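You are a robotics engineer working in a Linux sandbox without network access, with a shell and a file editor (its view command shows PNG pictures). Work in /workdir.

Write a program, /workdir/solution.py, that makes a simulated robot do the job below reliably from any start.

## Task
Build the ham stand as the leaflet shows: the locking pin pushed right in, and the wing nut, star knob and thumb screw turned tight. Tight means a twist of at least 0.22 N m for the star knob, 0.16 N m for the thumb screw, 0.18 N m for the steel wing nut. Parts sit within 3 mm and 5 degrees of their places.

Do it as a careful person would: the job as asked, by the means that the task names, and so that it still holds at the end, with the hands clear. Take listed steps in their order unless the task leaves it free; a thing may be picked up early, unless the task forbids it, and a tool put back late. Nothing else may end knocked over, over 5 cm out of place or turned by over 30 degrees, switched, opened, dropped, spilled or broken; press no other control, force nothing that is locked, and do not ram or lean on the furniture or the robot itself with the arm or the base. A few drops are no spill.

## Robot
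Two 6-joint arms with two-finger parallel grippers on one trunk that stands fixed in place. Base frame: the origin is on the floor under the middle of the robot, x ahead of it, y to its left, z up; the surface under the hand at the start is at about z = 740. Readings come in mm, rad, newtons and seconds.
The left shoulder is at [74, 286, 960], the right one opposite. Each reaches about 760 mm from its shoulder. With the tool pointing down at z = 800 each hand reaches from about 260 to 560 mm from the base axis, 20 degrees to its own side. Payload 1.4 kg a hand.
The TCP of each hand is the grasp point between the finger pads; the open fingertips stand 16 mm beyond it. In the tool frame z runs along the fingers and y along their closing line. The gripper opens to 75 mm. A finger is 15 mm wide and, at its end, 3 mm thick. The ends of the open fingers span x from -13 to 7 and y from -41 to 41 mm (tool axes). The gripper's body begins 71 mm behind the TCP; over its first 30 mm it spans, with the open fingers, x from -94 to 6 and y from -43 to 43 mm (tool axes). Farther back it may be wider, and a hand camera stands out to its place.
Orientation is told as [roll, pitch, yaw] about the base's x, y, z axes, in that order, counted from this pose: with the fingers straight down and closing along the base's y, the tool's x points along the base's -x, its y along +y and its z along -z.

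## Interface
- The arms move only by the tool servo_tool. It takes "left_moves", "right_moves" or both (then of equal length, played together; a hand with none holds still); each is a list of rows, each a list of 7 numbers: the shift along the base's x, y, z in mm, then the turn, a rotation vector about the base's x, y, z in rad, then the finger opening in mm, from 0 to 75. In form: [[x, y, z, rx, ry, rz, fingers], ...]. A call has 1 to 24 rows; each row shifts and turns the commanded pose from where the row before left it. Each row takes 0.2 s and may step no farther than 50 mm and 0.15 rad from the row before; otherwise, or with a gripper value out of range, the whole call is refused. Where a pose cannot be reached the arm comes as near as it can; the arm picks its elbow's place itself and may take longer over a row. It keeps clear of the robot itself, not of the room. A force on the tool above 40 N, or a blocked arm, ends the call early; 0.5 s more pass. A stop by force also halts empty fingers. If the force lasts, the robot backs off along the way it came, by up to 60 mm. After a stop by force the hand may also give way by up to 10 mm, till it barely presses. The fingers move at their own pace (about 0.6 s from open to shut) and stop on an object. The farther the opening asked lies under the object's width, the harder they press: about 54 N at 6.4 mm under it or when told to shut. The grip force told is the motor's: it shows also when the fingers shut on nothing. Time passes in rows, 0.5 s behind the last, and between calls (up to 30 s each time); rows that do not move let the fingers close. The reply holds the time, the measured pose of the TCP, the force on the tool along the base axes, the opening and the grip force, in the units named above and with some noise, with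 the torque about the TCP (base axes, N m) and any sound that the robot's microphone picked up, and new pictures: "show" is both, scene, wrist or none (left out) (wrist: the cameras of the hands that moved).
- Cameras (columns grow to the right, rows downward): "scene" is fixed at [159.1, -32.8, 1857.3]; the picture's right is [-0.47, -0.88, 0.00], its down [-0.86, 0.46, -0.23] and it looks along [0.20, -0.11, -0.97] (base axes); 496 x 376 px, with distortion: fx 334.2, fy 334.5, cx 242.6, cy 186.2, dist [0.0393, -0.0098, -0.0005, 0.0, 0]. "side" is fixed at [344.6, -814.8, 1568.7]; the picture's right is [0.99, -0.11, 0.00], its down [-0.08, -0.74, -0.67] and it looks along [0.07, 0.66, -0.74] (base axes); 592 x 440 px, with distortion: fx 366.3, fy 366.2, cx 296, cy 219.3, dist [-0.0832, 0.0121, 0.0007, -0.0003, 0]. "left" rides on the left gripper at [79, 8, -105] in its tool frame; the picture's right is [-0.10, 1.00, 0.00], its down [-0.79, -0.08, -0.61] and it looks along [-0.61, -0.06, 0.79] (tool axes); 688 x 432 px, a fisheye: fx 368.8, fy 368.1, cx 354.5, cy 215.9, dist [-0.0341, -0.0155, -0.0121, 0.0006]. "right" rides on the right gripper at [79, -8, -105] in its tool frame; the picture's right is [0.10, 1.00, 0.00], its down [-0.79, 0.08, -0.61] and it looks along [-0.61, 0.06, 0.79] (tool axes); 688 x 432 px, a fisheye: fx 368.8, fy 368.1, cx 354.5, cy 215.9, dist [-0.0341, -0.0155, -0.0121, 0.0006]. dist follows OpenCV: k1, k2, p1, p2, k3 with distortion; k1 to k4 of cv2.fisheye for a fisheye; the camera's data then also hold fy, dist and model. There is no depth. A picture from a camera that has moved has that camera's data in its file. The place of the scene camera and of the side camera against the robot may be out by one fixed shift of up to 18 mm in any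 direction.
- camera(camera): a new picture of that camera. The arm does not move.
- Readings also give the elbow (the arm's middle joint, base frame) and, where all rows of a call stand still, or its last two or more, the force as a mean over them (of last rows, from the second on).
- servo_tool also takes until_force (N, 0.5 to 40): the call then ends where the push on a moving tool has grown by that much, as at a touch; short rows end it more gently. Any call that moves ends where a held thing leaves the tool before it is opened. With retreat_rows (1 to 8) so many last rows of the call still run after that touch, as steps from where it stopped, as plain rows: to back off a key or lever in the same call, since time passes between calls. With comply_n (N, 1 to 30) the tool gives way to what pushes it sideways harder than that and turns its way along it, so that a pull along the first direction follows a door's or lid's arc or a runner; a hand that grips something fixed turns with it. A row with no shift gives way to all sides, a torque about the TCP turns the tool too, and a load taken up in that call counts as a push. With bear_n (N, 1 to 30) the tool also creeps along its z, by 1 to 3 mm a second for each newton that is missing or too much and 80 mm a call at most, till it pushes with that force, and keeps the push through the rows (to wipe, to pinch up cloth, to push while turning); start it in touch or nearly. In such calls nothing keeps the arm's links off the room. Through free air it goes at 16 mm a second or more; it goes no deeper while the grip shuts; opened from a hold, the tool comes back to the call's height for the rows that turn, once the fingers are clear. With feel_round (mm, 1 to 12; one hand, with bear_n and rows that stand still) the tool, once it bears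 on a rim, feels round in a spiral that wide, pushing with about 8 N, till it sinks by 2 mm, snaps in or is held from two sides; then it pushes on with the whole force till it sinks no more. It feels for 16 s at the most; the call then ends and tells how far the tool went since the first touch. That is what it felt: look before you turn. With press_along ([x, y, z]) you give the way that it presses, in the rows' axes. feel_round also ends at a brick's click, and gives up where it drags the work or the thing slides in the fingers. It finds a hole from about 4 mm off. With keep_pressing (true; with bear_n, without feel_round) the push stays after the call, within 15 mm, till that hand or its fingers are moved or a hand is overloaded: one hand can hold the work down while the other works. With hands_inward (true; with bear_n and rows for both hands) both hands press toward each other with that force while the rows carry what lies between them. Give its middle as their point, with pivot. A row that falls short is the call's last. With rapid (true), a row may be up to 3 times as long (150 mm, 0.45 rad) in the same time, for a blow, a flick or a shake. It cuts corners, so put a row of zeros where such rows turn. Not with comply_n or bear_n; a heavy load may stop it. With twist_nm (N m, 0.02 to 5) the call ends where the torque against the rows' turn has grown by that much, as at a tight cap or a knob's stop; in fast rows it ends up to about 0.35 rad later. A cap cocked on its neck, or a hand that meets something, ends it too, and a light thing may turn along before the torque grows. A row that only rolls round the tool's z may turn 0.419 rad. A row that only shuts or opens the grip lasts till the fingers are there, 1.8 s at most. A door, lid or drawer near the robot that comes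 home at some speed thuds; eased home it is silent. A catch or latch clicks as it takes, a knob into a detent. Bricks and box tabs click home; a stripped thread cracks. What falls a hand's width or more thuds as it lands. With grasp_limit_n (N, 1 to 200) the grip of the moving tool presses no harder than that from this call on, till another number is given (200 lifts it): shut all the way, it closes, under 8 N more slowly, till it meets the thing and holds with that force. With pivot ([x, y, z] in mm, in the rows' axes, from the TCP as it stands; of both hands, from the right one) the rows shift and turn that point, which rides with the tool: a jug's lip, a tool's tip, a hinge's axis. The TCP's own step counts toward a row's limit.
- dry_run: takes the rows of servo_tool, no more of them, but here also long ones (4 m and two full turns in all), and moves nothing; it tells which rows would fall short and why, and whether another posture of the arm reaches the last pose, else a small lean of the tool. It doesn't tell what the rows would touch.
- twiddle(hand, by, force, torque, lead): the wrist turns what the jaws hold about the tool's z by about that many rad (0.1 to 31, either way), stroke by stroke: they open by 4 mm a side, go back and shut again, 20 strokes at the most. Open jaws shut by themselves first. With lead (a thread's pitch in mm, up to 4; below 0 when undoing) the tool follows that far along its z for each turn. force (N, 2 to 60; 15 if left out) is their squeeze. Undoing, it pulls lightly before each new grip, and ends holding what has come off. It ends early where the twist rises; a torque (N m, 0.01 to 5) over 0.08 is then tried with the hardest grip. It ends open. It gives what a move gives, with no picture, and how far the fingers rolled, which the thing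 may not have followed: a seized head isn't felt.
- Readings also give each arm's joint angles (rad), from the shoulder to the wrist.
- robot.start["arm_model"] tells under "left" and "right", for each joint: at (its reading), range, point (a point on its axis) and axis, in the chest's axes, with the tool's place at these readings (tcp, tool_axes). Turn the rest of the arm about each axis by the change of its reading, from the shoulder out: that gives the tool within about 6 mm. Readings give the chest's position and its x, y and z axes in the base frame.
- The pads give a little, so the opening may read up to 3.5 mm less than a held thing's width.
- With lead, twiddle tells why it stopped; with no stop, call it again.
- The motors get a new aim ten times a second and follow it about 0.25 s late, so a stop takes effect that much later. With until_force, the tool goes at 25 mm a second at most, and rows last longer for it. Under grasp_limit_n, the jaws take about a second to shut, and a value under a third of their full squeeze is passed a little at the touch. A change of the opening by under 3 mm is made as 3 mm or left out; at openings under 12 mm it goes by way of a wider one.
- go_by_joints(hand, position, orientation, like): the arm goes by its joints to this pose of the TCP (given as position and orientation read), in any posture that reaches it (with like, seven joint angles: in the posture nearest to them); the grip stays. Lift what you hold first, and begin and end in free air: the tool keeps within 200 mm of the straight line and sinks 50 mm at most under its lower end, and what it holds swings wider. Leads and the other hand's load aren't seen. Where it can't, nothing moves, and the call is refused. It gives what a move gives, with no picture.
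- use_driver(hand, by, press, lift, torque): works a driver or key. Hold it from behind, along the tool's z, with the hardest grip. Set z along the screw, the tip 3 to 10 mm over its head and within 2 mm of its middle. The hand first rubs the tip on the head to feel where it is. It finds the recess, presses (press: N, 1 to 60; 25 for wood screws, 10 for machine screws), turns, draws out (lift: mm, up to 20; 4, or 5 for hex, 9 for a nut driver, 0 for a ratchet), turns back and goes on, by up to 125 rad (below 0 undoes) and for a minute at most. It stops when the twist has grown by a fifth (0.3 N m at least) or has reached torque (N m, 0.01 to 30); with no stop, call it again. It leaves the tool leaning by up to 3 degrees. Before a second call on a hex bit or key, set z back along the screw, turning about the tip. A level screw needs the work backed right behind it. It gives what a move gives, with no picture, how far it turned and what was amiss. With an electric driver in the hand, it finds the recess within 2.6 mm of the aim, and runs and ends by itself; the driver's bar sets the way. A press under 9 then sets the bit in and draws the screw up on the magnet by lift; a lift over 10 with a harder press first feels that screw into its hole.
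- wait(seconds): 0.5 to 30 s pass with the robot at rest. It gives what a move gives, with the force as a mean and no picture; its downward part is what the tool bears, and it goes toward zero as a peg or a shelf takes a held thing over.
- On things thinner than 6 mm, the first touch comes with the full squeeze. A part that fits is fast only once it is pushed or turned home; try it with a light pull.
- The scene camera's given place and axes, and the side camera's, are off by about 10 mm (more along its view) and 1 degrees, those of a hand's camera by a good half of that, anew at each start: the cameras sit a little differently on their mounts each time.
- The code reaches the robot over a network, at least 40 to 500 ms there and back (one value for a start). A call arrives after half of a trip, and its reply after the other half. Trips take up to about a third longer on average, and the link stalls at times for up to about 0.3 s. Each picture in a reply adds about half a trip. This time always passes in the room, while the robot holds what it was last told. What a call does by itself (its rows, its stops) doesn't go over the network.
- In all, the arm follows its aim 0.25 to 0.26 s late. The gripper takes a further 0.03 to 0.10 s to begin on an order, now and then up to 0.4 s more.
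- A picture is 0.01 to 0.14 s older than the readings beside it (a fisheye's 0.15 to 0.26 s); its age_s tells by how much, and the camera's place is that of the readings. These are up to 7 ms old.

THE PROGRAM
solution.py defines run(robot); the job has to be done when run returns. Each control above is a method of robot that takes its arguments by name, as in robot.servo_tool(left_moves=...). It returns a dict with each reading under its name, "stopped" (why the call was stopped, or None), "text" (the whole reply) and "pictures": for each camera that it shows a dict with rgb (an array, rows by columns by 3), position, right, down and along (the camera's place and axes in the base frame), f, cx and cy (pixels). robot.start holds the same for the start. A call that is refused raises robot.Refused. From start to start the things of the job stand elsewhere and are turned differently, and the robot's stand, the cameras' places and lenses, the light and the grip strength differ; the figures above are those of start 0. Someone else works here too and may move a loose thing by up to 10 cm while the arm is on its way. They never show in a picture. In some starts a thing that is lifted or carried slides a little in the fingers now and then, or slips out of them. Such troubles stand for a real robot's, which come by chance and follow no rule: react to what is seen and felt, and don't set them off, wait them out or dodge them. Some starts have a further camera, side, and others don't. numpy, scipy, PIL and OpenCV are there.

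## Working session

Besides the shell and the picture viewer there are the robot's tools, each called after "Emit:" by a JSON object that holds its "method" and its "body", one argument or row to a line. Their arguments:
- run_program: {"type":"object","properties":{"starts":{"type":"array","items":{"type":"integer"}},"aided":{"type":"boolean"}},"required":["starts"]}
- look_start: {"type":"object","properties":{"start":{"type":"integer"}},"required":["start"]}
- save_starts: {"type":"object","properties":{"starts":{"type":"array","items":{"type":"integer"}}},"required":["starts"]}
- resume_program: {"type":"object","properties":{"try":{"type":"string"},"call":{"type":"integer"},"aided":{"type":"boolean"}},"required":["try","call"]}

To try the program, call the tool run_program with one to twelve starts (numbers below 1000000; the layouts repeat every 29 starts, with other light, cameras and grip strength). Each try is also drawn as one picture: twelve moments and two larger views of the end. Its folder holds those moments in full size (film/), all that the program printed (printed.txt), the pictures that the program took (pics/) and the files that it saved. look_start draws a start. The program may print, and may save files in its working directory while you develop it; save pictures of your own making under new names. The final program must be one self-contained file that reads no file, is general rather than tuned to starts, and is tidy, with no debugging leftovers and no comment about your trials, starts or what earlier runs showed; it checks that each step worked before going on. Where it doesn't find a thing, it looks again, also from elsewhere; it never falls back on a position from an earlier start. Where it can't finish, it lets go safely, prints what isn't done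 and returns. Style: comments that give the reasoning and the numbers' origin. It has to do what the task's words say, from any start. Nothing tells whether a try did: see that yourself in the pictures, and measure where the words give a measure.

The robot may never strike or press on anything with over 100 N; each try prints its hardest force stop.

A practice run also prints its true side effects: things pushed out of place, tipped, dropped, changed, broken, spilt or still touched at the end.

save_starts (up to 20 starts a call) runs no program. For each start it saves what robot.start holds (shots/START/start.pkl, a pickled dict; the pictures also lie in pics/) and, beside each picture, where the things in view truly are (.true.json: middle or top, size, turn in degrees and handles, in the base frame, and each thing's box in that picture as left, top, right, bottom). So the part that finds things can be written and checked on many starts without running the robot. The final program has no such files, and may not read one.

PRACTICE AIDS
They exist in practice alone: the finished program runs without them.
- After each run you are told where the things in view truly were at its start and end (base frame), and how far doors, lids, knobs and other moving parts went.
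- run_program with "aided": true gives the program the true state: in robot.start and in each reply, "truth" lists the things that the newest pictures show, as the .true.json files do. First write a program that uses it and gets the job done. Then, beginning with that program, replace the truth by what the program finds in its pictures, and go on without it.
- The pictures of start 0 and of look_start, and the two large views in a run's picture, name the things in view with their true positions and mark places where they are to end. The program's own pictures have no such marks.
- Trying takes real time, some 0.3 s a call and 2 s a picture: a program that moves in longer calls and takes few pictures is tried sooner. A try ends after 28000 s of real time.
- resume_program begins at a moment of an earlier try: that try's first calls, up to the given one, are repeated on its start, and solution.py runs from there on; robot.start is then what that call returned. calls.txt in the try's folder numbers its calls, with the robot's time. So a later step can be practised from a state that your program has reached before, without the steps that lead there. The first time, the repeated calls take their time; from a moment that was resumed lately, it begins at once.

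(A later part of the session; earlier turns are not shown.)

```bash
cd /workdir; cat src/f_bench.py src/h_plans.py
```

```text
# ------------------------------------------------------------------ the bench

# Balls along an arm: shares of the five points that forward() gives, and radii.
LINK_SHARES = np.array([[1 - s, s, 0, 0, 0] for s in (0, 0.25, 0.5, 0.75)]
                       + [[0, 1 - s, s, 0, 0] for s in np.linspace(0, 1, 6)] + [[0, 0, 0, 1, 0], [0, 0, 0, 0, 1]])
LINK_RADII = np.array([45, 38, 38, 38, 45, 45, 45, 42, 40, 40, 42, 44])


class Bench:
    """Both arms and the things on the table: seeing them, and moving among them."""

    def __init__(self, robot):
        self.belief, self.things = Belief(), {}
        self.table = Frame(self.belief, None, np.eye(4), np.zeros(6))
        # Until the table is surveyed the hands stay above its tallest part and near the robot.
        self.floor, self.top = TABLE + 190, Solid(box((150, 900), (-700, 520), (0, 2000)))
        self.left, self.right = self.arms = [Arm(robot, self.belief, name) for name in ("left", "right")]
        self.rng = np.random.default_rng(0)
        for arm in self.arms:
            self.find_mount(arm, View(robot.start["pictures"][arm.name]))

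    def other(self, arm):
        return self.right if arm is self.left else self.left

    def add(self, kind):
        if kind not in self.things:
            self.things[kind] = Thing(self.table, kind)
        return self.things[kind]

    def others(self, *kinds):
        """The things whose places are known, but for some."""
        return [thing for thing in self.things.values() if not thing.lost and thing.kind not in kinds]

    # -- seeing

    def find_mount(self, arm, view):
        """The fingers in the picture tell how the camera sits on the hand."""
        seen = inv(arm.camera.local)
        slopes = -adjoint(arm.camera.local) @ arm.camera.slopes_in(arm)
        prior = self.belief.predict(slopes) + np.diag([0.3, 0.1, 0.3, 0.002, 0.002, 0.002]) ** 2
        fit = Fit(view, fingers(round(arm.opening, 1)), seen, prior, [(PALM, seen, 2)])
        if fit.support > 0.5:
            self.belief.learn(slopes, prior, fit.twist, fit.covariance)
        return fit

    def screens(self, arm, things):
        """What may hide some things from a hand's camera."""
        back = inv(arm.camera.pose)
        out = [(model, back @ hand.pose, margin) for hand, margin in ((arm, 0.8), (self.other(arm), 4))
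               for model in (fingers(round(2 * hand.opening) / 2), PALM)]
        return out + [(other.model, back @ other.pose, -0.3) for other in self.others() if other not in things]

    def fit(self, arm, view, thing, screens=None, turn=np.eye(4)):
        """Fits a thing together with what sits on it at a known place."""
        riders = [other for other in self.things.values() if other.parent is thing and other.doubt < 1.5]
        model = Group([(thing.model, np.eye(4))] + [(rider.model, rider.local) for rider in riders])
        seen = inv(arm.camera.pose) @ thing.pose @ turn
        slopes = adjoint(inv(turn)) @ thing.slopes_in(arm.camera)
        # No fit is better than the model and the lens: some 0.1 mm, and of the distance
        # 0.2 %, or as much as 0.3 mm are of the thing's size.
        middle = apply(seen, thing.model.middle)
        sight = seen[:3, :3].T @ middle
        floor = np.diag([0.1] * 3 + [0.1 / thing.model.radius] * 3) ** 2
        floor[:3, :3] += max(0.002, 0.3 / thing.model.radius) ** 2 * np.outer(sight, sight)
        carry = adjoint(pose(thing.model.middle))
        prior = self.belief.predict(slopes) + carry @ floor @ carry.T
        fit = Fit(view, model, seen, prior, screens or self.screens(arm, [thing, *riders]))
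        fit.slopes, fit.prior = slopes, prior
        return fit

    def observe(self, arm, view, thing, least=None, screens=None, wary=False):
        """Corrects the belief by a thing's edges in a new picture; tells whether they were there.

        If wary, a middling fit is tried again as though the thing had been nudged and the arm were farther off.
        """
        fit = self.fit(arm, view, thing, screens)
        if wary and fit.count > 8 and (fit.support < 0.6 or fit.surprise > 15):
            before = self.belief.covariance.copy()
            arm.shake(1, 1.5)
            thing.nudge()
            wide = self.fit(arm, view, thing, screens)
            if wide.evidence > fit.evidence + 2 + 0.02 * fit.count:
                fit = wide
            else:
                self.belief.covariance = before
        # A steel part shows a third of its edges or more, a wooden one half; a wrong pose finds about half as many.
        least = least or (0.36 if thing.kind.colour == "wood" else 0.26)
        found = fit.count > 8 and fit.support > least and fit.surprise < 40
        thing.unseen = 0 if found else thing.unseen + (fit.count > 30)  # pictures in a row that should have shown it
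        if found:
            self.belief.learn(fit.slopes, fit.prior, fit.twist, fit.covariance)
        return found

    def scan(self, arm, view, wanted):
        """Observes the stand as far as it is built, which steadies the view, and then the wanted things."""
        parents, found = [thing.parent for thing in self.things.values()], {}
        stand = [thing for thing in self.things.values() if thing.kind is BOARD or thing in parents]
        for thing in sorted({*stand, *wanted}, key=lambda thing: (thing not in stand, -thing.model.radius)):
            found[thing] = self.observe(arm, view, thing, wary=thing in wanted)
        return all(found[thing] for thing in wanted)

    # -- keeping clear

    def clearance(self, arm, joints, opening, ignore=(), load=None, others=None):
        """The least gap in mm between the arm and anything else, for a stack of joint angles.

        load is (kind, pose in the tool) of a thing in the hand; others are the other arm's angles, if not its present ones.
        """
        tools, points = forward(arm.side, joints)
        balls = hand_balls(round(opening))
        if load:
            balls = np.vstack([balls, np.pad(apply(load[1], load[0].skin), ((0, 0), (0, 1)))])
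        links = LINK_SHARES @ points
        centres = np.concatenate([apply(tools, balls[:, :3]), links[:, 4:]], axis=1)
        radii = np.r_[balls[:, 3], LINK_RADII[4:] + 8]
        x, y, z = np.moveaxis(centres, -1, 0)
        # The controller keeps the hand off the robot's stand, going by the motors' angles. Dry runs
        # show what it avoids: the slab under the shoulders, the arms' feet and the pole.
        palm = apply(forward(arm.side, joints - arm.errors[:6])[0] - tools, [(0, 0, -90)])
        u, v, w = np.moveaxis(centres + palm, -1, 0)
        wall = self.top.planes[self.top.planes[:, 1].argmax()]
        gaps = np.min([z - self.floor, -(centres @ wall[:3] + wall[3]),  # the table, and the wall on its left
                       np.maximum(u - 169, w - 862), np.maximum(np.hypot(u - 60, abs(v) - 300) - 68, w - 1000),
                       np.maximum(u - 40, abs(v) - 90)], axis=0)
        obstacles = [(thing.model, thing.pose) for thing in self.things.values() if thing not in ignore and thing is not arm.held]
        other = self.other(arm)
        if other not in ignore:
            tool, points = forward(other.side, other.joints if others is None else others)
            obstacles.append((hand_body(round(other.opening) if others is None else 60), tool))
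            spans = cdist(centres.reshape(-1, 3), LINK_SHARES @ points) - LINK_RADII - 10
            gaps = np.minimum(gaps, spans.min(axis=1).reshape(gaps.shape))
        low, high = centres.min(axis=(0, 1)) - 70, centres.max(axis=(0, 1)) + 70
        exact = np.full(len(tools), np.inf)
        for model, where in obstacles:
            middle = apply(where, model.middle)
            if (middle > low - model.radius).all() and (middle < high + model.radius).all():
                near = (x - middle[0]) ** 2 + (y - middle[1]) ** 2 + (z - middle[2]) ** 2 < (model.radius + 30 + radii) ** 2
                if near.any():
                    gap = model.gap(apply(inv(where), centres[near]))
                    gaps[near] = np.minimum(gaps[near], gap)
                    # An edge can slip between the balls, so close calls are checked against the fingers' faces.
                    for k in np.unique(np.nonzero(near)[0][gap < 7]):
                        if (gaps[k] > radii).all():
                            edges = apply(inv(tools[k]) @ where, model.points)
                            edges = edges[(abs(edges - (-30, 0, -18)) < (45, opening / 2 + 30, 42)).all(axis=1)]
                            exact[k] = fingers(round(opening)).distance(edges).min(initial=exact[k])
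        # The hand must also miss its own arm, up to the middle of the forearm.
        some = np.flatnonzero(radii[:len(balls)] > 18).tolist() + list(range(0, len(balls), 12))
        own = np.linalg.norm(centres[:, some, None] - links[:, None, :8], axis=-1) - radii[some, None] - LINK_RADII[:8]
        return np.min([(gaps - radii).min(axis=1), exact - 1, own.min(axis=(1, 2)) + 10], axis=0)

    def back_off(self, arm):
        """Takes a hand that is in touch with something 40 mm away: back along its fingers, up, or both."""
        back = -arm.pose[:3, 2]
        paths = [arm.line(shifted(arm.pose, 40 * unit(way)), 5) for way in (back, Z, back + Z, back - X)]
        arm.follow(max(paths, key=lambda path: (20 + self.clearance(arm, path, arm.opening, load=arm.load).clip(max=10)).sum()
                       if len(path) else -np.inf), free=False)

    def route(self, arm, goal, opening, room):
        """Corners of a path in joint space that keeps 20 mm off, as far as its ends allow."""
        start, load = arm.joints, arm.load
        ends = self.clearance(arm, np.array([start, goal]), opening, load=load)
        if ends[1] < room:
            raise Trouble(f"the {arm.name} arm has no room where it is to go")
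        lever = np.array([450, 450, 400, 250, 180, 100])

        def length(a, b):
            return np.linalg.norm((a - b) * lever, axis=-1)

        def free(a, b):
            joints = np.linspace(a, b, int(length(a, b) / 15) + 2)[1:]
            wanted = np.minimum(margin, np.minimum(ends[0] + margin / 130 * length(joints, start),
                                                   ends[1] + margin / 130 * length(joints, goal)) - 1.5)
            return all((self.clearance(arm, joints[k::3], opening, load=load) >= wanted[k::3]).all()
                       for k in range(min(3, len(joints))))

        trees, margin = [[[start]], [[goal]]], 20  # each node is the path from its root
        path = [start, goal] if free(start, goal) else None
        for attempt in range(400):
            if path:
                break
            margin = np.interp(attempt, (60, 250), (20, 6))
            if attempt % 2:  # ways out of a narrow end lead mostly upward
                tree = trees[attempt // 2 % 2]
                tool = forward(arm.side, tree[self.rng.integers(len(tree))][-1])[0]
                aim = arm.solve(shifted(tool, self.rng.normal(50 * Z, 30)) @ pose(turn=self.rng.normal(0, 0.12, 3)))[0]
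            else:            # and so do ways round: shoulder back, elbow open
                aim = start + self.rng.uniform(-0.1, 1.1) * (goal - start)
                aim += min(0.3 + attempt / 40, 2) * self.rng.normal([0, -0.25, -0.05, 0, 0, 0], 0.25)
                aim[1:4] -= 0 if attempt % 4 else (0.05, 0.15, -0.1)
            again, room = arm.solve(forward(arm.side, aim)[0])
            if room < 0.04 or abs(again - aim).max() > 1e-6:
                continue
            joined = []
            for tree in trees:
                for branch in sorted(tree, key=lambda nodes: length(nodes[-1], aim))[:2]:
                    if free(branch[-1], aim):
                        tree.append(branch + [aim])
                        joined.append(tree[-1])
                        break
            if len(joined) == 2:
                path = joined[0] + joined[1][-2::-1]
        if not path:
            raise Trouble(f"the {arm.name} arm finds no free way")
        for k in range(len(path) - 2, 0, -1):
            if free(path[k - 1], path[k + 1]):
                del path[k]
        return path

    def travel(self, arm, goal, opening=None, room=-2):
        """Goes by a free way to link angles, if these leave it so many mm of room."""
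        for _ in range(3):
            if self.clearance(arm, arm.joints[None], arm.opening, load=arm.load)[0] < 0:
                note('back off', self.clearance(arm, arm.joints[None], arm.opening, load=arm.load))
                self.back_off(arm)
            corners = self.route(arm, goal, max(arm.opening, opening or 0), room)
            path = []
            for a, b in zip(corners, corners[1:]):
                # Short first and last steps keep the arm from swinging wide.
                count = int(abs(b - a).max() / 0.08) + 3
                shares = np.linspace(0, 1, count + 1)[1:]
                path += list(a + (b - a) * (0.15 * shares + 0.85 * shares ** 2 * (3 - 2 * shares))[:, None])
            if not arm.follow(path, opening) and abs(arm.joints - goal).max() < 0.06:
                return
            arm.relax()
        raise Trouble(f"the {arm.name} arm is stopped on its way")


# ------------------------------------------------------------------ choosing grasps

BACK = pose((0, 0, -40))  # the open hand comes and goes along its fingers, from this far
LIFT = 45 * Z             # enough to draw the ring and the screw out of the holder


class Grasp:
    """The tool's pose in a part's frame, the width that it holds and how far it opens to take it."""

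    def __init__(self, tool, width, depth, play, skew=0.0, cost=0.0):
        self.tool, self.width, self.depth, self.skew, self.cost = tool, width, depth, skew, cost
        self.opening = min(round(width + play + 45 * skew), OPEN)

    def holds(self, opening):
        """Whether shut fingers stand this far apart on the part. Their pads give a little."""
        return max(self.width - 5, 0.4) < opening < self.width + 2.5 + 30 * self.skew


@functools.lru_cache(maxsize=None)
def grasps(kind, skew=0.0):
    """All ways to hold a part. Skewed ones only serve to fetch a part that lies badly."""
    out = []
    for middle, axis, width in kind.pinches:
        across = unit(np.cross(axis, np.cross(X if abs(axis[2]) > 0.7 else Z, axis)))
        turns = [rot(skew * rot(axis * angle * DEG) @ across) for angle in range(0, 360, 45)]
        # The pads grip near their tips: the part lies 5 to 12 mm beyond the TCP.
        depths = [(5, 16, 0), (9, 16, 0.15), (12, 16 if width > 10 else 8, 0.6)]
        for turn, (depth, play, cost), sign, angle in itertools.product(
                turns if skew else turns[:1], depths, (1, -1), np.arange(0, 360, 7.5)):
            along = rot(axis * angle * DEG) @ across
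            axes = turn @ np.column_stack([np.cross(sign * axis, along), sign * axis, along])
            grasp = Grasp(pose(middle - depth * axes[:, 2], axes), width, depth, play, skew,
                          cost + norm(middle - kind.model.middle) / 50 + 4 * skew)
            wide = hand_balls(grasp.opening)
            balls = np.vstack([wide, wide + (0, 0, -20, 0), wide if skew else hand_balls(round(width + 4))])
            if (kind.model.gap(apply(grasp.tool, balls[:, :3])) - balls[:, 3]).min() > 0:
                out.append(grasp)
    return out


@functools.lru_cache(maxsize=None)
def pokes():
    """All ways to set the shut fingertips on the end of the pin's head. The straighter, the stiffer the arm."""
    out = []
    for axes in Rotation.random(3000, 0).as_matrix():
        tool = pose((0, -25.7, 0) - axes @ (2, 0, 16), axes)
        points = apply(tool, hand_balls(0)[:, :3])
        beyond = points[(abs(points[:, [0, 2]]) < 11).all(axis=1), 1].max() + 25.7
        if axes[2, 2] < 0 and beyond < 6:
            out.append(Grasp(shifted(tool, -beyond * Y), 0, 16, 0, cost=2 * (1 - axes[1, 2])))
    return out


class Planner:
    """Weighs grasps by how well the arms reach them and how free the hand stays."""

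    def __init__(self, bench):
        self.bench, self.rng, self.tried = bench, bench.rng, []

    def wear(self, thing, arm, holds):
        """A grasp that has been tried before, and its neighbours, cost more, so that a new attempt differs."""
        tools, costs = np.array([grasp.tool for grasp in holds]), np.zeros(len(holds))
        for old in (grasp.tool for what, hand, grasp in self.tried if (what, hand) == (thing, arm)):
            costs += np.exp(-(((tools - old)[:, :3] * (2, 2, 2, 0.07)) ** 2).sum(axis=(1, 2)))
        return costs + [grasp.cost for grasp in holds]

    def costs(self, arm, thing, tools, openings, shift):
        """The cost of holding a thing at each tool pose, of moving it by shift and of coming or leaving empty.

        openings has two columns: the fingers open, and shut on the thing.
        """
        joints, room = arm.solve(np.array([tools, tools @ BACK, shifted(tools, shift)]))
        room = room.min(axis=0)
        gaps, ignore = np.where(room > 0.04, np.inf, 0), (thing, self.bench.other(arm))
        for stage, shut in ((0, 0), (1, 0), (2, 1), (0, 1)):
            for opening in np.unique(openings[:, shut]):
                index = np.flatnonzero((openings[:, shut] == opening) & (gaps > 0.9))
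                if len(index):
                    gaps[index] = np.minimum(gaps[index], self.bench.clearance(arm, joints[stage, index], opening, ignore))
        return np.where(gaps > 0.9, 0.1 / room.clip(0.04) + 1.5 / gaps.clip(0.9), np.inf)

    def table(self, arm, thing, holds, poses, shift, allowed=True):
        """Costs for each pose of the thing (rows) and each of some grasps (columns)."""
        tools, openings = np.array([grasp.tool for grasp in holds]), np.array([(grasp.opening, grasp.width) for grasp in holds])
        out = np.full((len(poses), len(holds)), np.inf)
        rows, columns = np.nonzero(np.broadcast_to(allowed, out.shape))
        for first in range(0, len(rows), 3000):
            i, j = rows[first:first + 3000], columns[first:first + 3000]
            out[i, j] = self.costs(arm, thing, np.array(poses)[i] @ tools[j], openings[j], shift)
        return out

    def spots(self, thing):
        """Free places on the table, in all safe ways of lying, in random order."""
        bench, kind = self.bench, thing.kind
        for _ in range(20000):
            rest = kind.stands[self.rng.integers(len(kind.stands))]
            place = self.rng.uniform((200, -480, 0), (600, 450, 0))
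            where = yawed(self.rng.uniform(0, 2 * np.pi), place) @ shifted(rest, -apply(rest, kind.model.middle) * (1, 1, 0))
            skin = apply(where, kind.skin)
            if bench.top.distance(skin).max() < -30 and all(
                    other.model.distance(apply(inv(other.pose), skin)).min() > 25
                    for other in bench.things.values() if other is not thing):
                yield where

    def draw(self, costs):
        """A random index, the likelier the cheaper."""
        return np.argmin(costs - self.rng.gumbel(size=len(costs)) * 0.7)

    def meeting(self, thing, giver, given, taken):
        """The cost and the thing's pose of a hand-over between two grasps."""
        bench, taker = self.bench, self.bench.other(giver)
        for one, two in ((given, taken), (taken, given)):
            balls = hand_balls(one.opening)
            balls = np.vstack([balls, balls + (0, 0, -20, 0)])
            if (hand_body(two.opening).gap(apply(inv(two.tool) @ one.tool, balls[:, :3])) - balls[:, 3]).min() < 6:
                return np.inf, None
        poses = np.tile(np.eye(4), (400, 1, 1))
        poses[:, :3, :3] = Rotation.random(400, self.rng).as_matrix()
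        poses[:, :3, 3] = self.rng.uniform((300, -120, 860), (500, 120, 1050), (400, 3))
        ends = [(giver, given), (taker, taken)]
        room = np.min([arm.solve(poses @ grasp.tool @ back)[1] for arm, grasp in ends for back in (np.eye(4), BACK)], axis=0)
        for k in np.argsort(-room)[:4]:
            if room[k] > 0.15:
                joints = {arm: arm.solve(poses[k] @ grasp.tool @ np.array([np.eye(4), BACK]))[0] for arm, grasp in ends}
                if all(bench.clearance(arm, joints[arm], grasp.opening, (thing, bench.other(arm)), (thing.kind, inv(grasp.tool))).min() > 25
                       and bench.clearance(arm, joints[arm], grasp.opening, (thing,), others=joints[bench.other(arm)][0]).min() > 3
                       for arm, grasp in ends):
                    return 0.2 / room[k], poses[k]
        return np.inf, None

    def choose(self, thing, ends):
        """The next leg toward a goal, where ends holds each arm's cost of each grasp there.

        Gives the hand and the grasp to take the thing with, the pose to bring it to
        if that grasp does not do for the goal, and the other hand's grasp if it takes over there.
        """
        arms, holds = self.bench.arms, grasps(thing.kind)
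        ends = {arm: ends[arm] + self.wear(thing, arm, holds) for arm in arms}
        legs = [(np.inf,)]
        for skew in (0.0, 12 * DEG, 24 * DEG, 36 * DEG):
            firsts = grasps(thing.kind, skew) if skew else holds
            starts = {arm: self.table(arm, thing, firsts, [thing.pose], LIFT)[0] for arm in arms}
            for arm in () if skew else arms:
                total = starts[arm] + ends[arm]
                legs.append((total.min(), arm, holds[total.argmin()], None, None))
            starts = {arm: costs + self.wear(thing, arm, firsts) for arm, costs in starts.items() if costs.min() < np.inf}
            for count, spot in enumerate(itertools.islice(self.spots(thing), 300 if starts else 0)):
                # A second grip costs 3; the longer the search, the less it asks.
                if min(leg[0] for leg in legs) < 4 + count / 25:
                    break
                for arm, costs in starts.items():
                    taker = self.bench.other(arm)
                    if not skew and ends[taker].min() < np.inf:
                        i, j = self.draw(costs), self.draw(ends[taker])
                        cost, where = self.meeting(thing, arm, holds[i], holds[j])
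                        legs.append((3.5 + (costs[i] + cost + ends[taker][j]) / 2, arm, holds[i], where, holds[j]))
                    if skew and spot[2, :3] @ thing.pose[2, :3] < 0.99:
                        continue  # a skewed grip is too loose to turn the part over
                    total = costs + self.table(arm, thing, firsts, [spot], LIFT, costs < np.inf)[0]
                    if total.min() < np.inf:
                        rest = min((ends[hand] + self.table(hand, thing, holds, [spot], LIFT, ends[hand] < np.inf)[0]).min()
                                   for hand in arms)
                        # If no grip leads on from there, the part is at least brought within good reach.
                        rest = min(rest, 22 + norm(spot[:2, 3] - (330, 0)) / 100)
                        legs.append((3 + (total.min() + rest) / 2, arm, firsts[total.argmin()], spot, None))
            if starts:
                break
        best = min(legs, key=lambda leg: leg[0])
        if best[0] == np.inf:
            raise Trouble(f"no hand can take the {thing.kind.name}")
        note('leg', thing.kind.name, round(best[0], 1), best[1].name, 'w', best[2].width, 'skew', round(best[2].skew, 2), 'direct' if best[3] is None else 'handover' if best[4] else 'spot')
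        return best[1:]
```

```bash
cd /workdir; cat src/i_hands.py src/j_fitting.py
```

```text
# ------------------------------------------------------------------ taking and putting

class Hands:
    """Takes, carries and sets down parts, looking before each step."""

    def __init__(self, finder):
        self.finder, self.bench = finder, finder.bench
        self.planner = Planner(self.bench)

    def go(self, arm, tool, opening=None):
        joints, room = arm.solve(tool)
        if room < 0.01:
            raise Trouble(f"the {arm.name} arm does not reach")
        self.bench.travel(arm, joints, opening)

    def watch(self, arm, *things):
        """Looks at what the hand holds and at some more things; tells whether these were in their places."""
        view = arm.look()
        if arm.held:
            self.check_grip(arm, view)
        return self.bench.scan(arm, view, things)

    def check_grip(self, arm, view):
        """A held part may have slid or swung between the pads."""
        arm.held.nudge(0.2)
        self.bench.observe(arm, view, arm.held, wary=True)

    def close_on(self, arm, thing, grasp, stages=((16, 2), (0, 1))):
        """Comes in by stages, each a look and then a move to so far short, within so many mm."""
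        self.go(arm, thing.pose @ grasp.tool @ BACK, grasp.opening)
        for back, within in stages:
            if not self.watch(arm, thing):
                raise Trouble(f"the {thing.kind.name} is not where it was")
            arm.settle(thing.pose @ grasp.tool @ pose(-back * Z), within, grasp.depth * Z)
        arm.clasp(0)
        arm.grip = grasp
        if not grasp.holds(arm.opening):
            raise Trouble(f"the grip on the {thing.kind.name} is {arm.opening} mm wide")

    def take(self, arm, thing, grasp):
        self.close_on(arm, thing, grasp)
        # The pads centre the part and square it to themselves.
        sigma = np.array([1, 0.3, 1, 0.02, 0.04, 0.02]) + grasp.skew * np.array([3, 3, 3, 0.5, 0.5, 0.5])
        thing.put(arm, arm.pose @ inv(grasp.tool), sigma, arm.pose @ pose(grasp.depth * Z))
        arm.held = thing
        arm.friction.blur(20)
        giver = self.bench.other(arm)
        if giver.held is thing:
            self.let_go(giver)
            self.finder.park(giver)
        else:
            arm.follow(arm.line(shifted(arm.pose, LIFT), 6))
        self.watch(arm)

    def let_go(self, arm):
        """Opens the hand at ease and draws it back along its fingers."""
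        arm.relax()
        arm.held = None
        arm.clasp(arm.grip.opening)
        arm.friction.blur(20)
        arm.follow(arm.line(arm.pose @ BACK, 5))

    def set_down(self, arm, spot):
        thing, table = arm.held, self.bench.table
        local = inv(table.pose) @ spot

        def tool(height):
            return shifted(table.pose @ local, height * Z) @ inv(thing.local)
        self.go(arm, tool(LIFT[2]))
        self.watch(arm)
        arm.settle(tool(8), 1.5)
        arm.follow(arm.line(tool(-3), 2), free=False)
        thing.lay(table.pose @ local, 3, 4 / thing.model.radius)
        self.let_go(arm)
        self.watch(arm, thing)

    def put_away(self, arm):
        """Lays what a hand holds on any free spot."""
        thing = arm.held
        for spot in itertools.islice(self.planner.spots(thing), 1000):
            if self.planner.costs(arm, thing, (spot @ inv(thing.local))[None], np.array([(arm.grip.opening, arm.opening)]), LIFT) < 1.5:
                return self.set_down(arm, spot)
        raise Trouble(f"there is no place to put down the {thing.kind.name}")

    def fetch(self, thing, ends):
        """Gets a thing into a hand with a grasp that does for its goal; gives that hand."""
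        for _ in range(4):
            arm, grasp, where, taken = self.planner.choose(thing, ends)
            self.finder.park(self.bench.other(arm))
            self.planner.tried.append((thing, arm, grasp))
            self.take(arm, thing, grasp)
            if where is None:
                return arm
            if taken:
                self.go(arm, where @ inv(thing.local))
                self.watch(arm)
                self.take(self.bench.other(arm), thing, taken)
                return self.bench.other(arm)
            self.set_down(arm, where)
        raise Trouble(f"the {thing.kind.name} does not get into a good grip")


# ------------------------------------------------------------------ fitting

class Joint:
    """Where a part belongs on its host.

    seat is its pose there, out the way out and tip the point of it that meets
    the host first. Heights count from the seat: at hover it is clear of the host,
    at stroke it meets the hole's mouth, from leave on it stays by itself and
    at thread it slides no farther. tight is the twist that a thread needs.
    """

    def __init__(self, kind, host, seat, stroke, out=Z, tip=(0, 0, 0), hover=0, leave=0, thread=0, tight=0):
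        self.kind, self.host, self.seat, self.out, self.tip = kind, host, pose(seat), out, np.array(tip)
        self.hover, self.stroke, self.leave, self.thread = max(hover, stroke + 12), stroke, max(leave, thread), thread
        self.tight = tight


class Fitting:
    """Puts one part onto its host."""

    def __init__(self, hands, joint):
        self.hands, self.finder, self.bench, self.joint = hands, hands.finder, hands.bench, joint
        self.thing, self.host = self.bench.add(joint.kind), self.bench.add(joint.host)
        self.arm, self.helper, self.turn = None, None, np.eye(4)

    @property
    def out(self):
        return self.host.pose[:3, :3] @ self.joint.out

    def place(self, height, turn=None):
        return self.host.pose @ shifted(self.joint.seat, height * self.joint.out) @ (self.turn if turn is None else turn)

    def tool(self, height):
        return self.place(height) @ inv(self.thing.local)

    def offset(self):
        """How far the part's tip is out of its seat, and how far aside."""
        miss = apply(self.thing.pose, self.joint.tip) - apply(self.place(0), self.joint.tip)
        return miss @ self.out, norm(np.cross(miss, self.out))

    def tables(self):
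        """Each arm's costs of fitting the part, for each of its like turns and each grasp."""
        joint, holds, out = self.joint, grasps(self.joint.kind), {}
        tools = np.array([[self.place(joint.stroke, turn) @ grasp.tool for grasp in holds] for turn in joint.kind.same])
        for arm in self.bench.arms:
            # A camera behind the hole's mouth is of little help, and one straight over it sees no height.
            facing = unit((tools @ arm.camera.local)[..., :3, 3] - apply(self.place(joint.stroke), joint.tip)) @ self.out
            # The part may sit some mm off in the grip. A grip that has to leave it half way costs 4 more.
            out[arm] = np.interp(facing, (0, 0.4, 0.82, 1), (5, 0, 0, 1.5)) + np.min([
                4 * (lowest > joint.thread) + self.hands.planner.table(
                    arm, self.thing, holds, [self.place(lowest, turn) for turn in joint.kind.same], self.out * (joint.hover - lowest))
                for lowest in {max(height - 4, 0) for height in (joint.thread, joint.leave)}], axis=0)
        return out

    def bring(self):
        """Fetches the part and holds it over its place."""
        joint, tables = self.joint, self.tables()
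        if min(costs.min() for costs in tables.values()) == np.inf:
            raise Trouble(f"no hand reaches the place of the {joint.kind.name}")
        self.arm = self.hands.fetch(self.thing, {arm: costs.min(axis=0) for arm, costs in tables.items()})
        self.helper = None
        self.turn = joint.kind.same[tables[self.arm][:, grasps(joint.kind).index(self.arm.grip)].argmin()]
        self.hands.go(self.arm, self.tool(joint.hover))

    def call_helper(self):
        """The other hand's camera looks on from the side; if it did already, from a new one."""
        helper, joint, skin = self.bench.other(self.arm), self.joint, self.joint.kind.skin
        points = apply(self.place(joint.stroke + 5), skin[np.linalg.norm(skin - joint.tip, axis=1) < 30])
        used = [arm.camera.pose[:3, 3] for arm in filter(None, (self.arm, self.helper))]
        others = None, self.arm.solve(self.tool(joint.thread))[0]
        cost, joints = self.finder.viewpoints(helper, points, used, 30 * DEG, (self.thing,), others)
        note('helper cost', cost)
        self.helper = None
        if joints is not None:
            with contextlib.suppress(Trouble):
                self.bench.travel(helper, joints, 0)
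                self.helper = helper

    def watch(self):
        """Both cameras look at the part and its host."""
        for arm in filter(None, (self.arm, self.helper)):
            self.hands.watch(arm, self.host, *[self.thing] * (arm.held is None))

    def aim(self, gap, within):
        self.arm.settle(self.tool(self.joint.stroke + gap), within, apply(self.thing.local, self.joint.tip), self.out)

    def advance(self, height, radius):
        self.arm.wiggle(self.tool(height), self.out, radius, apply(self.thing.local, self.joint.tip))
        self.host.jolt()

    def enter(self, depth=2.5):
        """Gets the part's tip at least so deep onto its host."""
        arm, stroke = self.arm, self.joint.stroke
        for attempt in range(10):
            self.aim(8, 2)
            if attempt % 3 == 0:
                self.call_helper()
            self.watch()
            if self.host.unseen > 3:
                raise Trouble(f"the {self.joint.host.name} is not where it was")
            arm.follow(arm.line(self.tool(stroke + 4), 1))  # all joints take up the way in, and show their friction
            self.aim(3, 0.8)
            note('  aimed', np.round(self.offset(), 1))
            # The arm is soft: 6 mm too far press with about 2 N.
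            self.advance(stroke - depth - 4, 1.5 + 0.3 * attempt)
            self.watch()
            height, aside = self.offset()
            note('enter', attempt, round(height - stroke, 1), round(aside, 1))
            if height < stroke - depth and aside < min(stroke - height, 4.5):
                return
            arm.follow(arm.line(self.tool(stroke + 8), 3))
        raise Trouble(f"the {self.joint.kind.name} does not go on")

    def lowest(self):
        """How far in the hand can lead the part, the way it has come to hold it."""
        grip, heights = self.arm.grip, np.linspace(self.joint.leave, self.joint.thread, 20)
        costs = self.hands.planner.costs(self.arm, self.thing, np.array([self.tool(height) for height in heights]),
                                         np.tile((grip.opening, grip.width), (20, 1)), 0 * Z)
        return heights[np.minimum.accumulate(costs < np.inf)].min(initial=self.joint.leave)

    def sink(self):
        """Leads the part on to its seat, backing off a little where it catches."""
        caught, lowest = 0, self.lowest()
        while caught < 5:
            height = self.offset()[0]
            aim = max(height - 12, lowest - 4)
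            if caught:
                self.arm.follow(self.arm.line(self.tool(height + 2), 2), free=False)
            self.advance(aim, 1 + 0.5 * caught)
            if aim < lowest or self.offset()[0] > aim + 4:
                self.watch()
                note('sink', caught, np.round(self.offset(), 1), 'lowest', lowest)
                if self.offset()[0] < lowest + 2.2:
                    return
                caught += self.offset()[0] > height - 2
        if self.offset()[0] > lowest + 3.7:  # less may be the pictures' error
            raise Trouble(f"the {self.joint.kind.name} does not go home")

    def release(self):
        self.arm.relax()
        height = np.clip(self.offset()[0], self.joint.thread, self.joint.leave)
        self.turn = np.eye(4)  # all its like turns are the same thing, and its own riders count from this one
        self.thing.put(self.host, self.place(height), [0.4, 0.4, 0.4, 0.008, 0.008, 0.008])
        self.hands.let_go(self.arm)
        self.watch()

    def fit(self):
        self.bring()
        mark(self, 'hover')
        self.enter()
        self.sink()
        self.release()
        mark(self, 'placed')

    def finish(self):
        """A part that has caught on its way is taken off and put on anew."""
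        if not self.home():
            self.fit()

    def home(self):
        return self.offset()[0] < 2.5

    def guesses(self):
        """Poses at which the part may stand on its host."""
        return [self.thing.pose] + [self.place(height) for height in np.arange(0, self.joint.stroke, 5)]

    def inspect(self):
        """Measures in close looks how the part stands on its host; tells whether two of them show it there."""
        thing, shots, sigma = self.thing, [], [0.5, 0.5, 1.5, 0.015, 0.015, 2 / self.thing.model.radius]
        for _ in range(3):
            shots += self.finder.close_looks(apply(thing.pose, self.joint.kind.skin), 2, (thing,), 35 * DEG, shots)

            def fits(where):
                thing.put(self.host, where, sigma if self.joint.out[2] else np.array(sigma)[[0, 2, 1, 3, 5, 4]])
                for shot in shots[-2:]:
                    with shot.revisit():
                        yield self.bench.fit(shot.arm, shot.view, thing).evidence
            list(fits(max(self.guesses(), key=lambda where: sum(fits(where)))))
            count = 0
            for shot in shots:
                with shot.revisit():
                    count += self.bench.observe(shot.arm, shot.view, thing)
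            note('inspect', thing.kind.name, count, len(shots), np.round(self.offset(), 1), tr_note(self))
            if count > 1:
                return True
        return False

    def attempt(self):
        """Does what is still to be done of this step."""
        if self.thing.parent is self.host and not self.inspect():
            self.thing.lose()
        if self.thing.parent is not self.host:
            self.finder.locate(self.thing)
            self.fit()
        self.finish()
        if not (self.inspect() and self.home()):
            raise Trouble(f"the {self.joint.kind.name} is not home")

    def clear(self):
        """Empties both hands, without dropping anything, and takes them away."""
        for arm in sorted(self.bench.arms, key=lambda arm: bool(arm.held)):
            if arm.held:
                height, aside = self.offset()
                if aside < 10 and height < self.joint.hover:
                    arm.follow(arm.line(shifted(arm.pose, (self.joint.hover - height) * self.out), 3), free=False)
                self.hands.put_away(arm)
            elif arm.order == 0 and arm.opening > 0.5:
                self.hands.let_go(arm)
            self.finder.park(arm)


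class Pinning(Fitting):
    """The pin goes in level, beside the upright. Where no grip can follow it all the way, the fingertips push it home."""

    def guesses(self):
        return [self.thing.pose] + [self.place(height, lying(Y, roll)) for height in np.arange(0, 45, 5) for roll in (0, 30, -30)]

    def finish(self):
        for _ in range(3):
            if not super().home():
                self.push()

    def push(self):
        height, square = self.offset()[0], np.eye(4)
        options = [(cost + poke.cost, arm, poke) for arm in self.bench.arms for poke, cost in zip(
            pokes(), self.hands.planner.table(arm, self.thing, pokes(), [self.place(0, square)], self.out * (height + 15))[0])]
        cost, arm, poke = min(options, key=lambda option: option[0])
        if cost == np.inf:
            raise Trouble("no finger reaches the locking pin")
        if arm is not self.arm:
            self.finder.park(self.bench.other(arm))
            self.arm, self.helper = arm, None

        def tool(height):
            return self.place(height, square) @ poke.tool

        def tip():
            return (apply(arm.pose, 16 * Z) - apply(tool(0), 16 * Z)) @ self.out
        self.hands.go(arm, tool(height + 15), 0)
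        self.watch()
        arm.settle(tool(self.offset()[0] + 6), 1, 16 * Z, self.out)
        for _ in range(8):
            # The pin slides under 2 N; from 6 N on the whole stand does.
            before = tip()
            arm.follow(arm.line(tool(max(before - 12, -3)), 2), free=False, lead=arm.strain(-2 * self.out))
            note('  push', round(before, 1), round(tip(), 1), arm.force)
            if tip() < -1 or before - tip() < 0.5:
                break
        self.thing.local = shifted(self.thing.local, self.joint.out * (np.clip(tip(), 0, height) - self.offset()[0]))
        self.thing.blur([0.1, 2, 0.1, 0.003, 0.2, 0.003])
        self.host.blur([1, 3, 0, 0, 0, 0.015])
        arm.follow(arm.line(tool(tip() + 15), 3))
        self.watch()
```

```bash
cd /workdir; cat src/k_threads.py src/l_job.py; cat dev/full.py dev/rec.py
```

```text
# ------------------------------------------------------------------ threads

class Screwing(Fitting):
    """Turns a part down its thread, stroke by stroke. Its angle counts from its host's x; it falls as the part tightens."""

    LENGTH = 6 * 2 * np.pi  # from where a thread takes to its seat; measured, and the same for all three

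    def __init__(self, hands, joint):
        super().__init__(hands, joint)
        level = joint.kind.pinches[0][0][2]
        # Grips on the part's widest level, from above or aside.
        self.holds = [grasp for grasp in grasps(joint.kind)
                      if grasp.depth == 5 and grasp.tool[2, 2] < 0.01 and abs(apply(grasp.tool, 5 * Z)[2] - level) < 1]
        self.start, self.turned, self.tight = 0.0, 0.0, False
        self.snag = -1.0    # how far it had turned when it last resisted
        self.idle = [0.06]  # N m that the reading shows while the thread runs free

    def angle(self):
        return heading((inv(self.host.pose) @ self.thing.pose)[:3, 0])

    def after(self, turn):
        """The part's pose after so much more of a turn."""
        return self.place(self.joint.thread * max(1 - (self.turned + turn) / self.LENGTH, 0), yawed(self.angle() - turn))

    def release(self):
        super().release()
        self.start, self.turned, self.tight, self.snag = self.angle(), 0.0, False, -1.0

    def guesses(self):
        return [self.after(0) @ yawed(turn) for turn in np.arange(0, 2 * np.pi / len(self.joint.kind.same) - 0.1, 15 * DEG)]

    def home(self):
        return self.tight and (self.turned > self.LENGTH - 1 or super().home())

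    def runs(self, arm):
        """For each grip, how far the arm can turn the part from where it is, and let go."""
        runs = np.full(len(self.holds), -np.inf)
        for turn in np.arange(0, np.clip(self.LENGTH + 0.7 - self.turned, 0.7, 3.3), 0.1):
            going = (runs > turn - 0.15) | (turn == 0)
            runs[self.hands.planner.table(arm, self.thing, self.holds, [self.after(turn)], 0 * Z, going)[0] < 3] = turn
        return runs

    def twist(self):
        """By how many N m the part resists more than a free thread does."""
        arm = self.arm
        return (arm.torque + np.cross(arm.pose[:3, 3] - self.thing.pose[:3, 3], arm.force) / 1000) @ self.out - np.median(self.idle)

    def grip(self):
        """Takes hold for the longest stroke and gives its length.

        It prefers the same hand, upright fingers, and a paddle's faces to its edges, off which the pads slide at 0.4 to 0.6 N m.
        """
        options = [(run - 0.5 * grasp.tool[2, 2] - grasp.cost - 0.15 * (grasp.width > 10) + 0.4 * (arm is self.arm), run, arm, grasp)
                   for arm in self.bench.arms for grasp, run in zip(self.holds, self.runs(arm)) if run > 0.15]
        if not options:
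            raise Trouble(f"no hand can turn the {self.joint.kind.name}")
        _, run, self.arm, grasp = max(options, key=lambda option: option[0])
        self.finder.park(self.bench.other(self.arm))
        self.hands.close_on(self.arm, self.thing, grasp, ((0, 1.3),))
        self.turned += wrap(self.start - self.turned - self.angle())
        note('stroke', self.arm.name, round(run / DEG), 'lean', round(np.arccos(-grasp.tool[2, 2]) / DEG), 'op', self.arm.opening, round(self.turned / 2 / np.pi, 2), np.round(self.offset(), 1), end='')
        return run

    def stroke(self):
        """Turns the part as far as one grip goes, or until it is tight."""
        run = self.grip()
        arm, grip, asked, got = self.arm, inv(self.after(0)) @ self.arm.pose, 0.0, 0.0
        while asked < run - 0.02 and not self.tight:
            # On its seat the twist grows by 0.7 to 1.4 N m a rad, so the steps there are short.
            past = self.turned - self.snag
            step = 0.04 if past < 0.1 else 0.12 if past < 0.5 else max(self.LENGTH - 0.8 - self.turned, 0.12)
            turns = np.linspace(asked, min(asked + step, run), int(min(step, run) / 0.09) + 3)[1:]
            path, asked = arm.through([self.after(turn - got) @ grip for turn in turns]), turns[-1]
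            stopped = arm.follow(path, free=False, twist_nm=0.3)
            turn = -heading((inv(self.after(0)) @ arm.pose @ inv(grip))[:3, 0])
            self.thing.put(self.host, self.after(turn), [0.05, 0.05, 0.1, 0.002, 0.002, 0.08])
            self.turned, got = self.turned + turn, got + turn
            if stopped or self.twist() > 0.1:
                self.snag = self.turned
            elif step > 0.5:
                self.idle.append(self.twist() + np.median(self.idle))
            note(f' {self.twist():.2f}', end='')
            if not arm.grip.holds(arm.opening):
                raise Trouble(f"the pads have slid off the {self.joint.kind.name}")
            # Two readings in a row must pass the mark by three times their noise.
            if self.twist() > self.joint.tight + 0.08:
                arm.clasp(0)
                self.tight = self.twist() > self.joint.tight + 0.07
            if stopped or len(path) < len(turns):
                break
        note('', arm.opening, 'TIGHT' * bool(self.tight))
        self.hands.let_go(arm)
        self.host.jolt()

    def finish(self):
        self.helper, self.tight = None, False
        for _ in range(120):
            if not self.tight and self.turned < 1.5 * self.LENGTH:
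                self.stroke()


# ------------------------------------------------------------------ the job

# In the leaflet's order.
STEPS = [(Fitting, Joint(REST, BOARD, (-150, 0, 24), 18, tip=(82, 0, 0))),
         (Screwing, Joint(NUT, BOARD, (-68, 0, 27), 15, thread=6, tight=0.18)),
         (Fitting, Joint(POST, BOARD, (150, 0, 24), 40)),
         (Pinning, Joint(PIN, BOARD, (150, -34.8, 44.5), 60.3, -Y, tip=(0, 60.3, 0), leave=37)),
         (Fitting, Joint(ARM, POST, (0, 0, 150), 19.5, hover=45)),
         (Screwing, Joint(KNOB, POST, (0, 0, 170), 15, thread=7.5, tight=0.22)),
         (Fitting, Joint(RING, ARM, (-80, 0, 20), 18, tip=(0, 0, -18))),
         (Screwing, Joint(SCREW, RING, (0, 0, 48), 38, thread=7.5, tight=0.16))]


class Job:
    def __init__(self, robot):
        self.bench = Bench(robot)
        self.finder = Finder(self.bench)
        self.hands, self.steps, self.done = Hands(self.finder), [], 0

    def survey(self):
        self.finder.survey(self.finder.calibrate())
        self.steps = [way(self.hands, joint) for way, joint in STEPS]

    def build(self):
        for step in self.steps[self.done:]:
            mark(step, 'begin')
            for attempt in range(8):
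                try:
                    if attempt:  # whatever went wrong may also have moved the stand
                        step.clear()
                        self.finder.locate(self.bench.things[BOARD])
                    step.attempt()
                    break
                except Trouble as trouble:
                    troubled(trouble)
                    print(f"Trying again: {trouble}.")
            else:
                raise Trouble(f"the {step.joint.kind.name} does not get into its place")
            self.done += 1

    def leave(self):
        for step in self.steps[min(self.done, len(STEPS) - 1):][:1] * 3:
            with contextlib.suppress(Trouble):
                return step.clear()


def run(robot):
    job = Job(robot)
    try:
        job.survey()
        job.build()
    except Trouble as trouble:
        print(f"Giving up: {trouble}. Not done:", ", ".join(joint.kind.name for _, joint in STEPS[job.done:]))
    finally:
        job.leave()

@guarded
def run(robot):
    global JOB
    JOB=job=Job(robot);spy(job.bench,False)
    try:
        job.survey()
        if robot.truth: print(versus(job.bench,robot.truth))
        job.build();builtins.print('DONE')
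    except Trouble as t: print('GIVING UP',t);builtins.print('GIVING UP',t)
    finally: job.leave()


# ======================= dev only
class Recorder:
    base=0
    def __init__(s,robot):
        s.n={'left':itertools.count(),'right':itertools.count()};s.robot=robot;s.start=robot.start;s.Refused=robot.Refused;s.log=[('start',{},s.strip(robot.start))];s.truth={};s.take(robot.start);s.t0=time.time();s.spent=0
    def take(s,r):
        for t in r.get('truth',[]): s.truth[t['name']]=t
    def strip(s,r):
        r=dict(r);r['pictures']={k:{**v,'rgb':next(s.n[k])} for k,v in (r.get('pictures') or {}).items() if k in('left','right')};return r
    def __getattr__(s,name):
        def call(**kw):
            t=time.time();r=getattr(s.robot,name)(**kw);s.spent+=time.time()-t;s.take(r);s.log.append((name,kw,s.strip(r)));s.last=r
            if 'out of reach' in r['text']: print(f'  [{len(s.log)-1}] SHORT',[x[-80:] for x in r['text'].splitlines() if 'out of reach' in x])
            if r.get('stopped'): print(f'  [{len(s.log)-1}] STOP',r['stopped'][:150])
            return r
        return call
    def save(s,last=True):
        pickle.dump(s.log,open('rec.pkl','wb'));pickle.dump(NOTES,open('notes.pkl','wb'))
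        if last: print(f'calls {len(s.log)} pics {sum(l[0]=="camera" for l in s.log)} real {time.time()-s.t0:.0f} robot {s.spent:.0f} clock {s.log[-1][2].get("clock")}')
class EndOfLog(BaseException): pass
class Replay:
    Refused=RuntimeError
    def __init__(s,run):
        s.dir=glob.glob(f'/workdir/runs/{run}/rec.pkl')[0][:-8];s.files={k:sorted(glob.glob(f'{s.dir}/pics/*_{k}.png'),key=lambda f:int(f.split('/')[-1].split('_')[0])) for k in('left','right')}
        s.all=pickle.load(open(s.dir+'/rec.pkl','rb'));s.log=s.all[:1];s.truth={};s.start=s.undo(s.all[0][2])
    def undo(s,r):
        for t in r.get('truth',[]): s.truth[t['name']]=t
        r=dict(r);r['pictures']={k:{**v,'rgb':cv2.imread(s.files[k][v['rgb']])[...,::-1].copy() if isinstance(v['rgb'],int) else cv2.imdecode(v['rgb'],-1)} for k,v in r['pictures'].items()};return r
    def __getattr__(s,name):
        def call(**kw):
            if len(s.log)>=len(s.all) or s.all[len(s.log)][0]!=name: print('log ends/differs at',len(s.log),name);raise EndOfLog
            s.log.append(s.all[len(s.log)]);s.last=s.undo(s.log[-1][2]);return s.last
        return call
    t0=0;base=0
    def save(s,last=True): pass
TRUE_NAMES={'board':'stand board','wing nut':'steel wing nut','holder':'pine holder'}
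def versus(B,truth):
    "belief against truth after taking out the common shift and turn"
    P=[(t,truth[TRUE_NAMES.get(t.kind.name,t.kind.name)]) for t in B.things.values() if TRUE_NAMES.get(t.kind.name,t.kind.name) in truth]
    a=np.array([t.middle[0]+1j*t.middle[1] for t,_ in P]);b=np.array([u['centre'][0]+1j*u['centre'][1] for _,u in P]);w=np.array([t.kind is not LEAFLET for t,_ in P])*1.
    for _ in range(8):
        ca,cb=w@a/w.sum(),w@b/w.sum();r=w@((b-cb)*np.conj(a-ca));r/=abs(r)+1e-9;d=(a-ca)*r+cb-b;w=1/(1+abs(d)**2/4)
    return ' | '.join(f"{t.kind.name[-5:]} {e.real:.0f},{e.imag:.0f},{t.middle[2]-u['centre'][2]:.0f} {wrap((heading(t.pose[:3,0])+np.angle(r))/DEG-u['yaw'],{'star knob':60,'upright':180,'leaflet':180}.get(t.kind.name,360)):.0f}" for (t,u),e in zip(P,d))+f' n={len(B.things)}'
NOTES=[]
def spy(B,verbose=True):
    o=Bench.fit;robot=B.left.robot
    def fit(arm,view,thing,screens=None,turn=np.eye(4)):
        f=o(B,arm,view,thing,screens,turn);m=thing.model.middle;d=norm(apply(from_twist(f.twist),m)-m)
        txt=f'{arm.name[0]}{len(robot.log)-1}:{thing.kind.name[-4:]} {f.support:.2f}/{f.count:.0f}/{f.surprise:.0f} d{d:.1f}/{norm(f.twist[3:])/DEG:.1f}'
        NOTES.append((len(robot.log)-1,arm.name,thing.kind.name,f.seen,txt,inv(arm.camera.local),arm.opening))
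        if verbose: print('   ',txt)
        return f
    B.fit=fit
_vi=View.__init__
def _vi2(s,p): _vi(s,p);s.picture=p
View.__init__=_vi2
def save_shots(F,shots,truth):
    for s in shots: s.png={**s.view.picture,'rgb':cv2.imencode('.png',s.view.rgb)[1]}
    dump((F,shots,truth),'shots.pkl')
def load_shots(run,robot=None):
    F,shots,truth=load(glob.glob(f'/workdir/runs/{run}/shots.pkl')[0],robot)
    for s in shots: s.view=View({**s.png,'rgb':cv2.imdecode(s.png['rgb'],-1)})
    for t in F.bench.things.values(): t.lost,t.unseen=False,0
    F.find_table(shots)
    return F,shots,truth
def tilt_err(a,b): return np.round(np.r_[(a[:3,3]-b[:3,3]),rotvec(a[:3,:3]@b[:3,:3].T)/DEG],1)
def check(obj,tag):
    robot=obj.bench.left.robot
    if isinstance(robot,Replay): return
    obj.ckcall=len(robot.log)-1+robot.base;dump(obj,f'ck_{tag}.pkl');print('== ck',tag,'call',obj.ckcall)
def tr(robot,kind):
    t=robot.truth.get(TRUE_NAMES.get(kind.name,kind.name));b=robot.truth['stand board']
    return t and f"{kind.name} in board {apply(inv(yawed(b['yaw']*DEG,(*b['centre'][:2],740))),t['centre']).round(1)} yaw {wrap(t['yaw']-b['yaw'],360):.0f} tilt {t['tilt']} foot {t['foot_top_z']}"
def all_kinds(): return {k.name:k for k in globals().values() if isinstance(k,Kind)}
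class _P(pickle.Pickler):
    def persistent_id(s,o):
        if isinstance(o,Kind): return ('kind',o.name)
        if isinstance(o,Model):
            for k in all_kinds().values():
                if k.model is o: return ('model',k.name)
        if isinstance(o,(Recorder,Replay)): return ('robot',0)
        if isinstance(o,type) and globals().get(o.__name__) is o and o.__module__==Kind.__module__: return ('class',o.__name__)
    def reducer_override(s,o):
        c=type(o)
        if globals().get(c.__name__) is c and c.__module__==Kind.__module__ and not isinstance(o,type):
            return (object.__new__,(c,),{k:v for k,v in o.__dict__.items() if k not in('reply','fit','last','view','shots')})
        return NotImplemented
class _U(pickle.Unpickler):
    def persistent_load(s,p):
        return {'kind':lambda:all_kinds()[p[1]],'model':lambda:all_kinds()[p[1]].model,'robot':lambda:s.robot,'class':lambda:globals()[p[1]]}[p[0]]()
def dump(obj,path):
    with open(path,'wb') as f: _P(f).dump(obj)
def load(path,robot):
    with open(path,'rb') as f:
        u=_U(f);u.robot=robot;return u.load()

import builtins,traceback
_lines=[]
def print(*a,end='\n',**k):
    if 'solution' in globals().get('__file__','') : open('log.txt','a').write(' '.join(map(str,a))+end)
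    else: builtins.print(*a,end=end,**k)
def note(*a,**k): print(*a,**k)
JOB=None
def now(): return len(JOB.bench.left.robot.log)-1
def mark(step,tag):
    if JOB: print(f'[{now()}] t={time.time()-JOB.bench.left.robot.t0:.0f}',tr_note(step) if tag=='placed' else '',end=' ');check(JOB,f'{tag}{JOB.done}')
def tr_note(step):
    r=step.bench.left.robot;return tr(r,step.joint.kind) if 'stand board' in r.truth else ''
NT=itertools.count()
def troubled(e):
    print(f'[{now()}] TROUBLE',e,' < '.join(f'{t.name}' for t in traceback.extract_tb(e.__traceback__)[::-1]));check(JOB,f'trouble{next(NT)}')
    JOB.bench.left.robot.save(False)
def resume(robot,run,tag):
    F=load(f'/workdir/runs/{run}/ck_{tag}.pkl',robot);robot.base=F.__dict__.get('ckcall',0)
    for t in F.bench.things.values(): t.__dict__.setdefault('lost',False);t.__dict__.setdefault('unseen',0)
    for a in F.bench.arms:
        if a.__dict__.pop('adrift',None) is not None: a.anchor();a.friction=Friction(a.side)
    return F
def guarded(f):
    def run(robot):
        robot=Recorder(robot)
        try: f(robot)
        except Exception as e: print(' < '.join(f'{t.name}:{t.lineno}' for t in traceback.extract_tb(e.__traceback__)[::-1]),repr(e));builtins.print('EXC',traceback.format_exc().splitlines()[-1][:100])
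        finally: robot.save()
    return run
```

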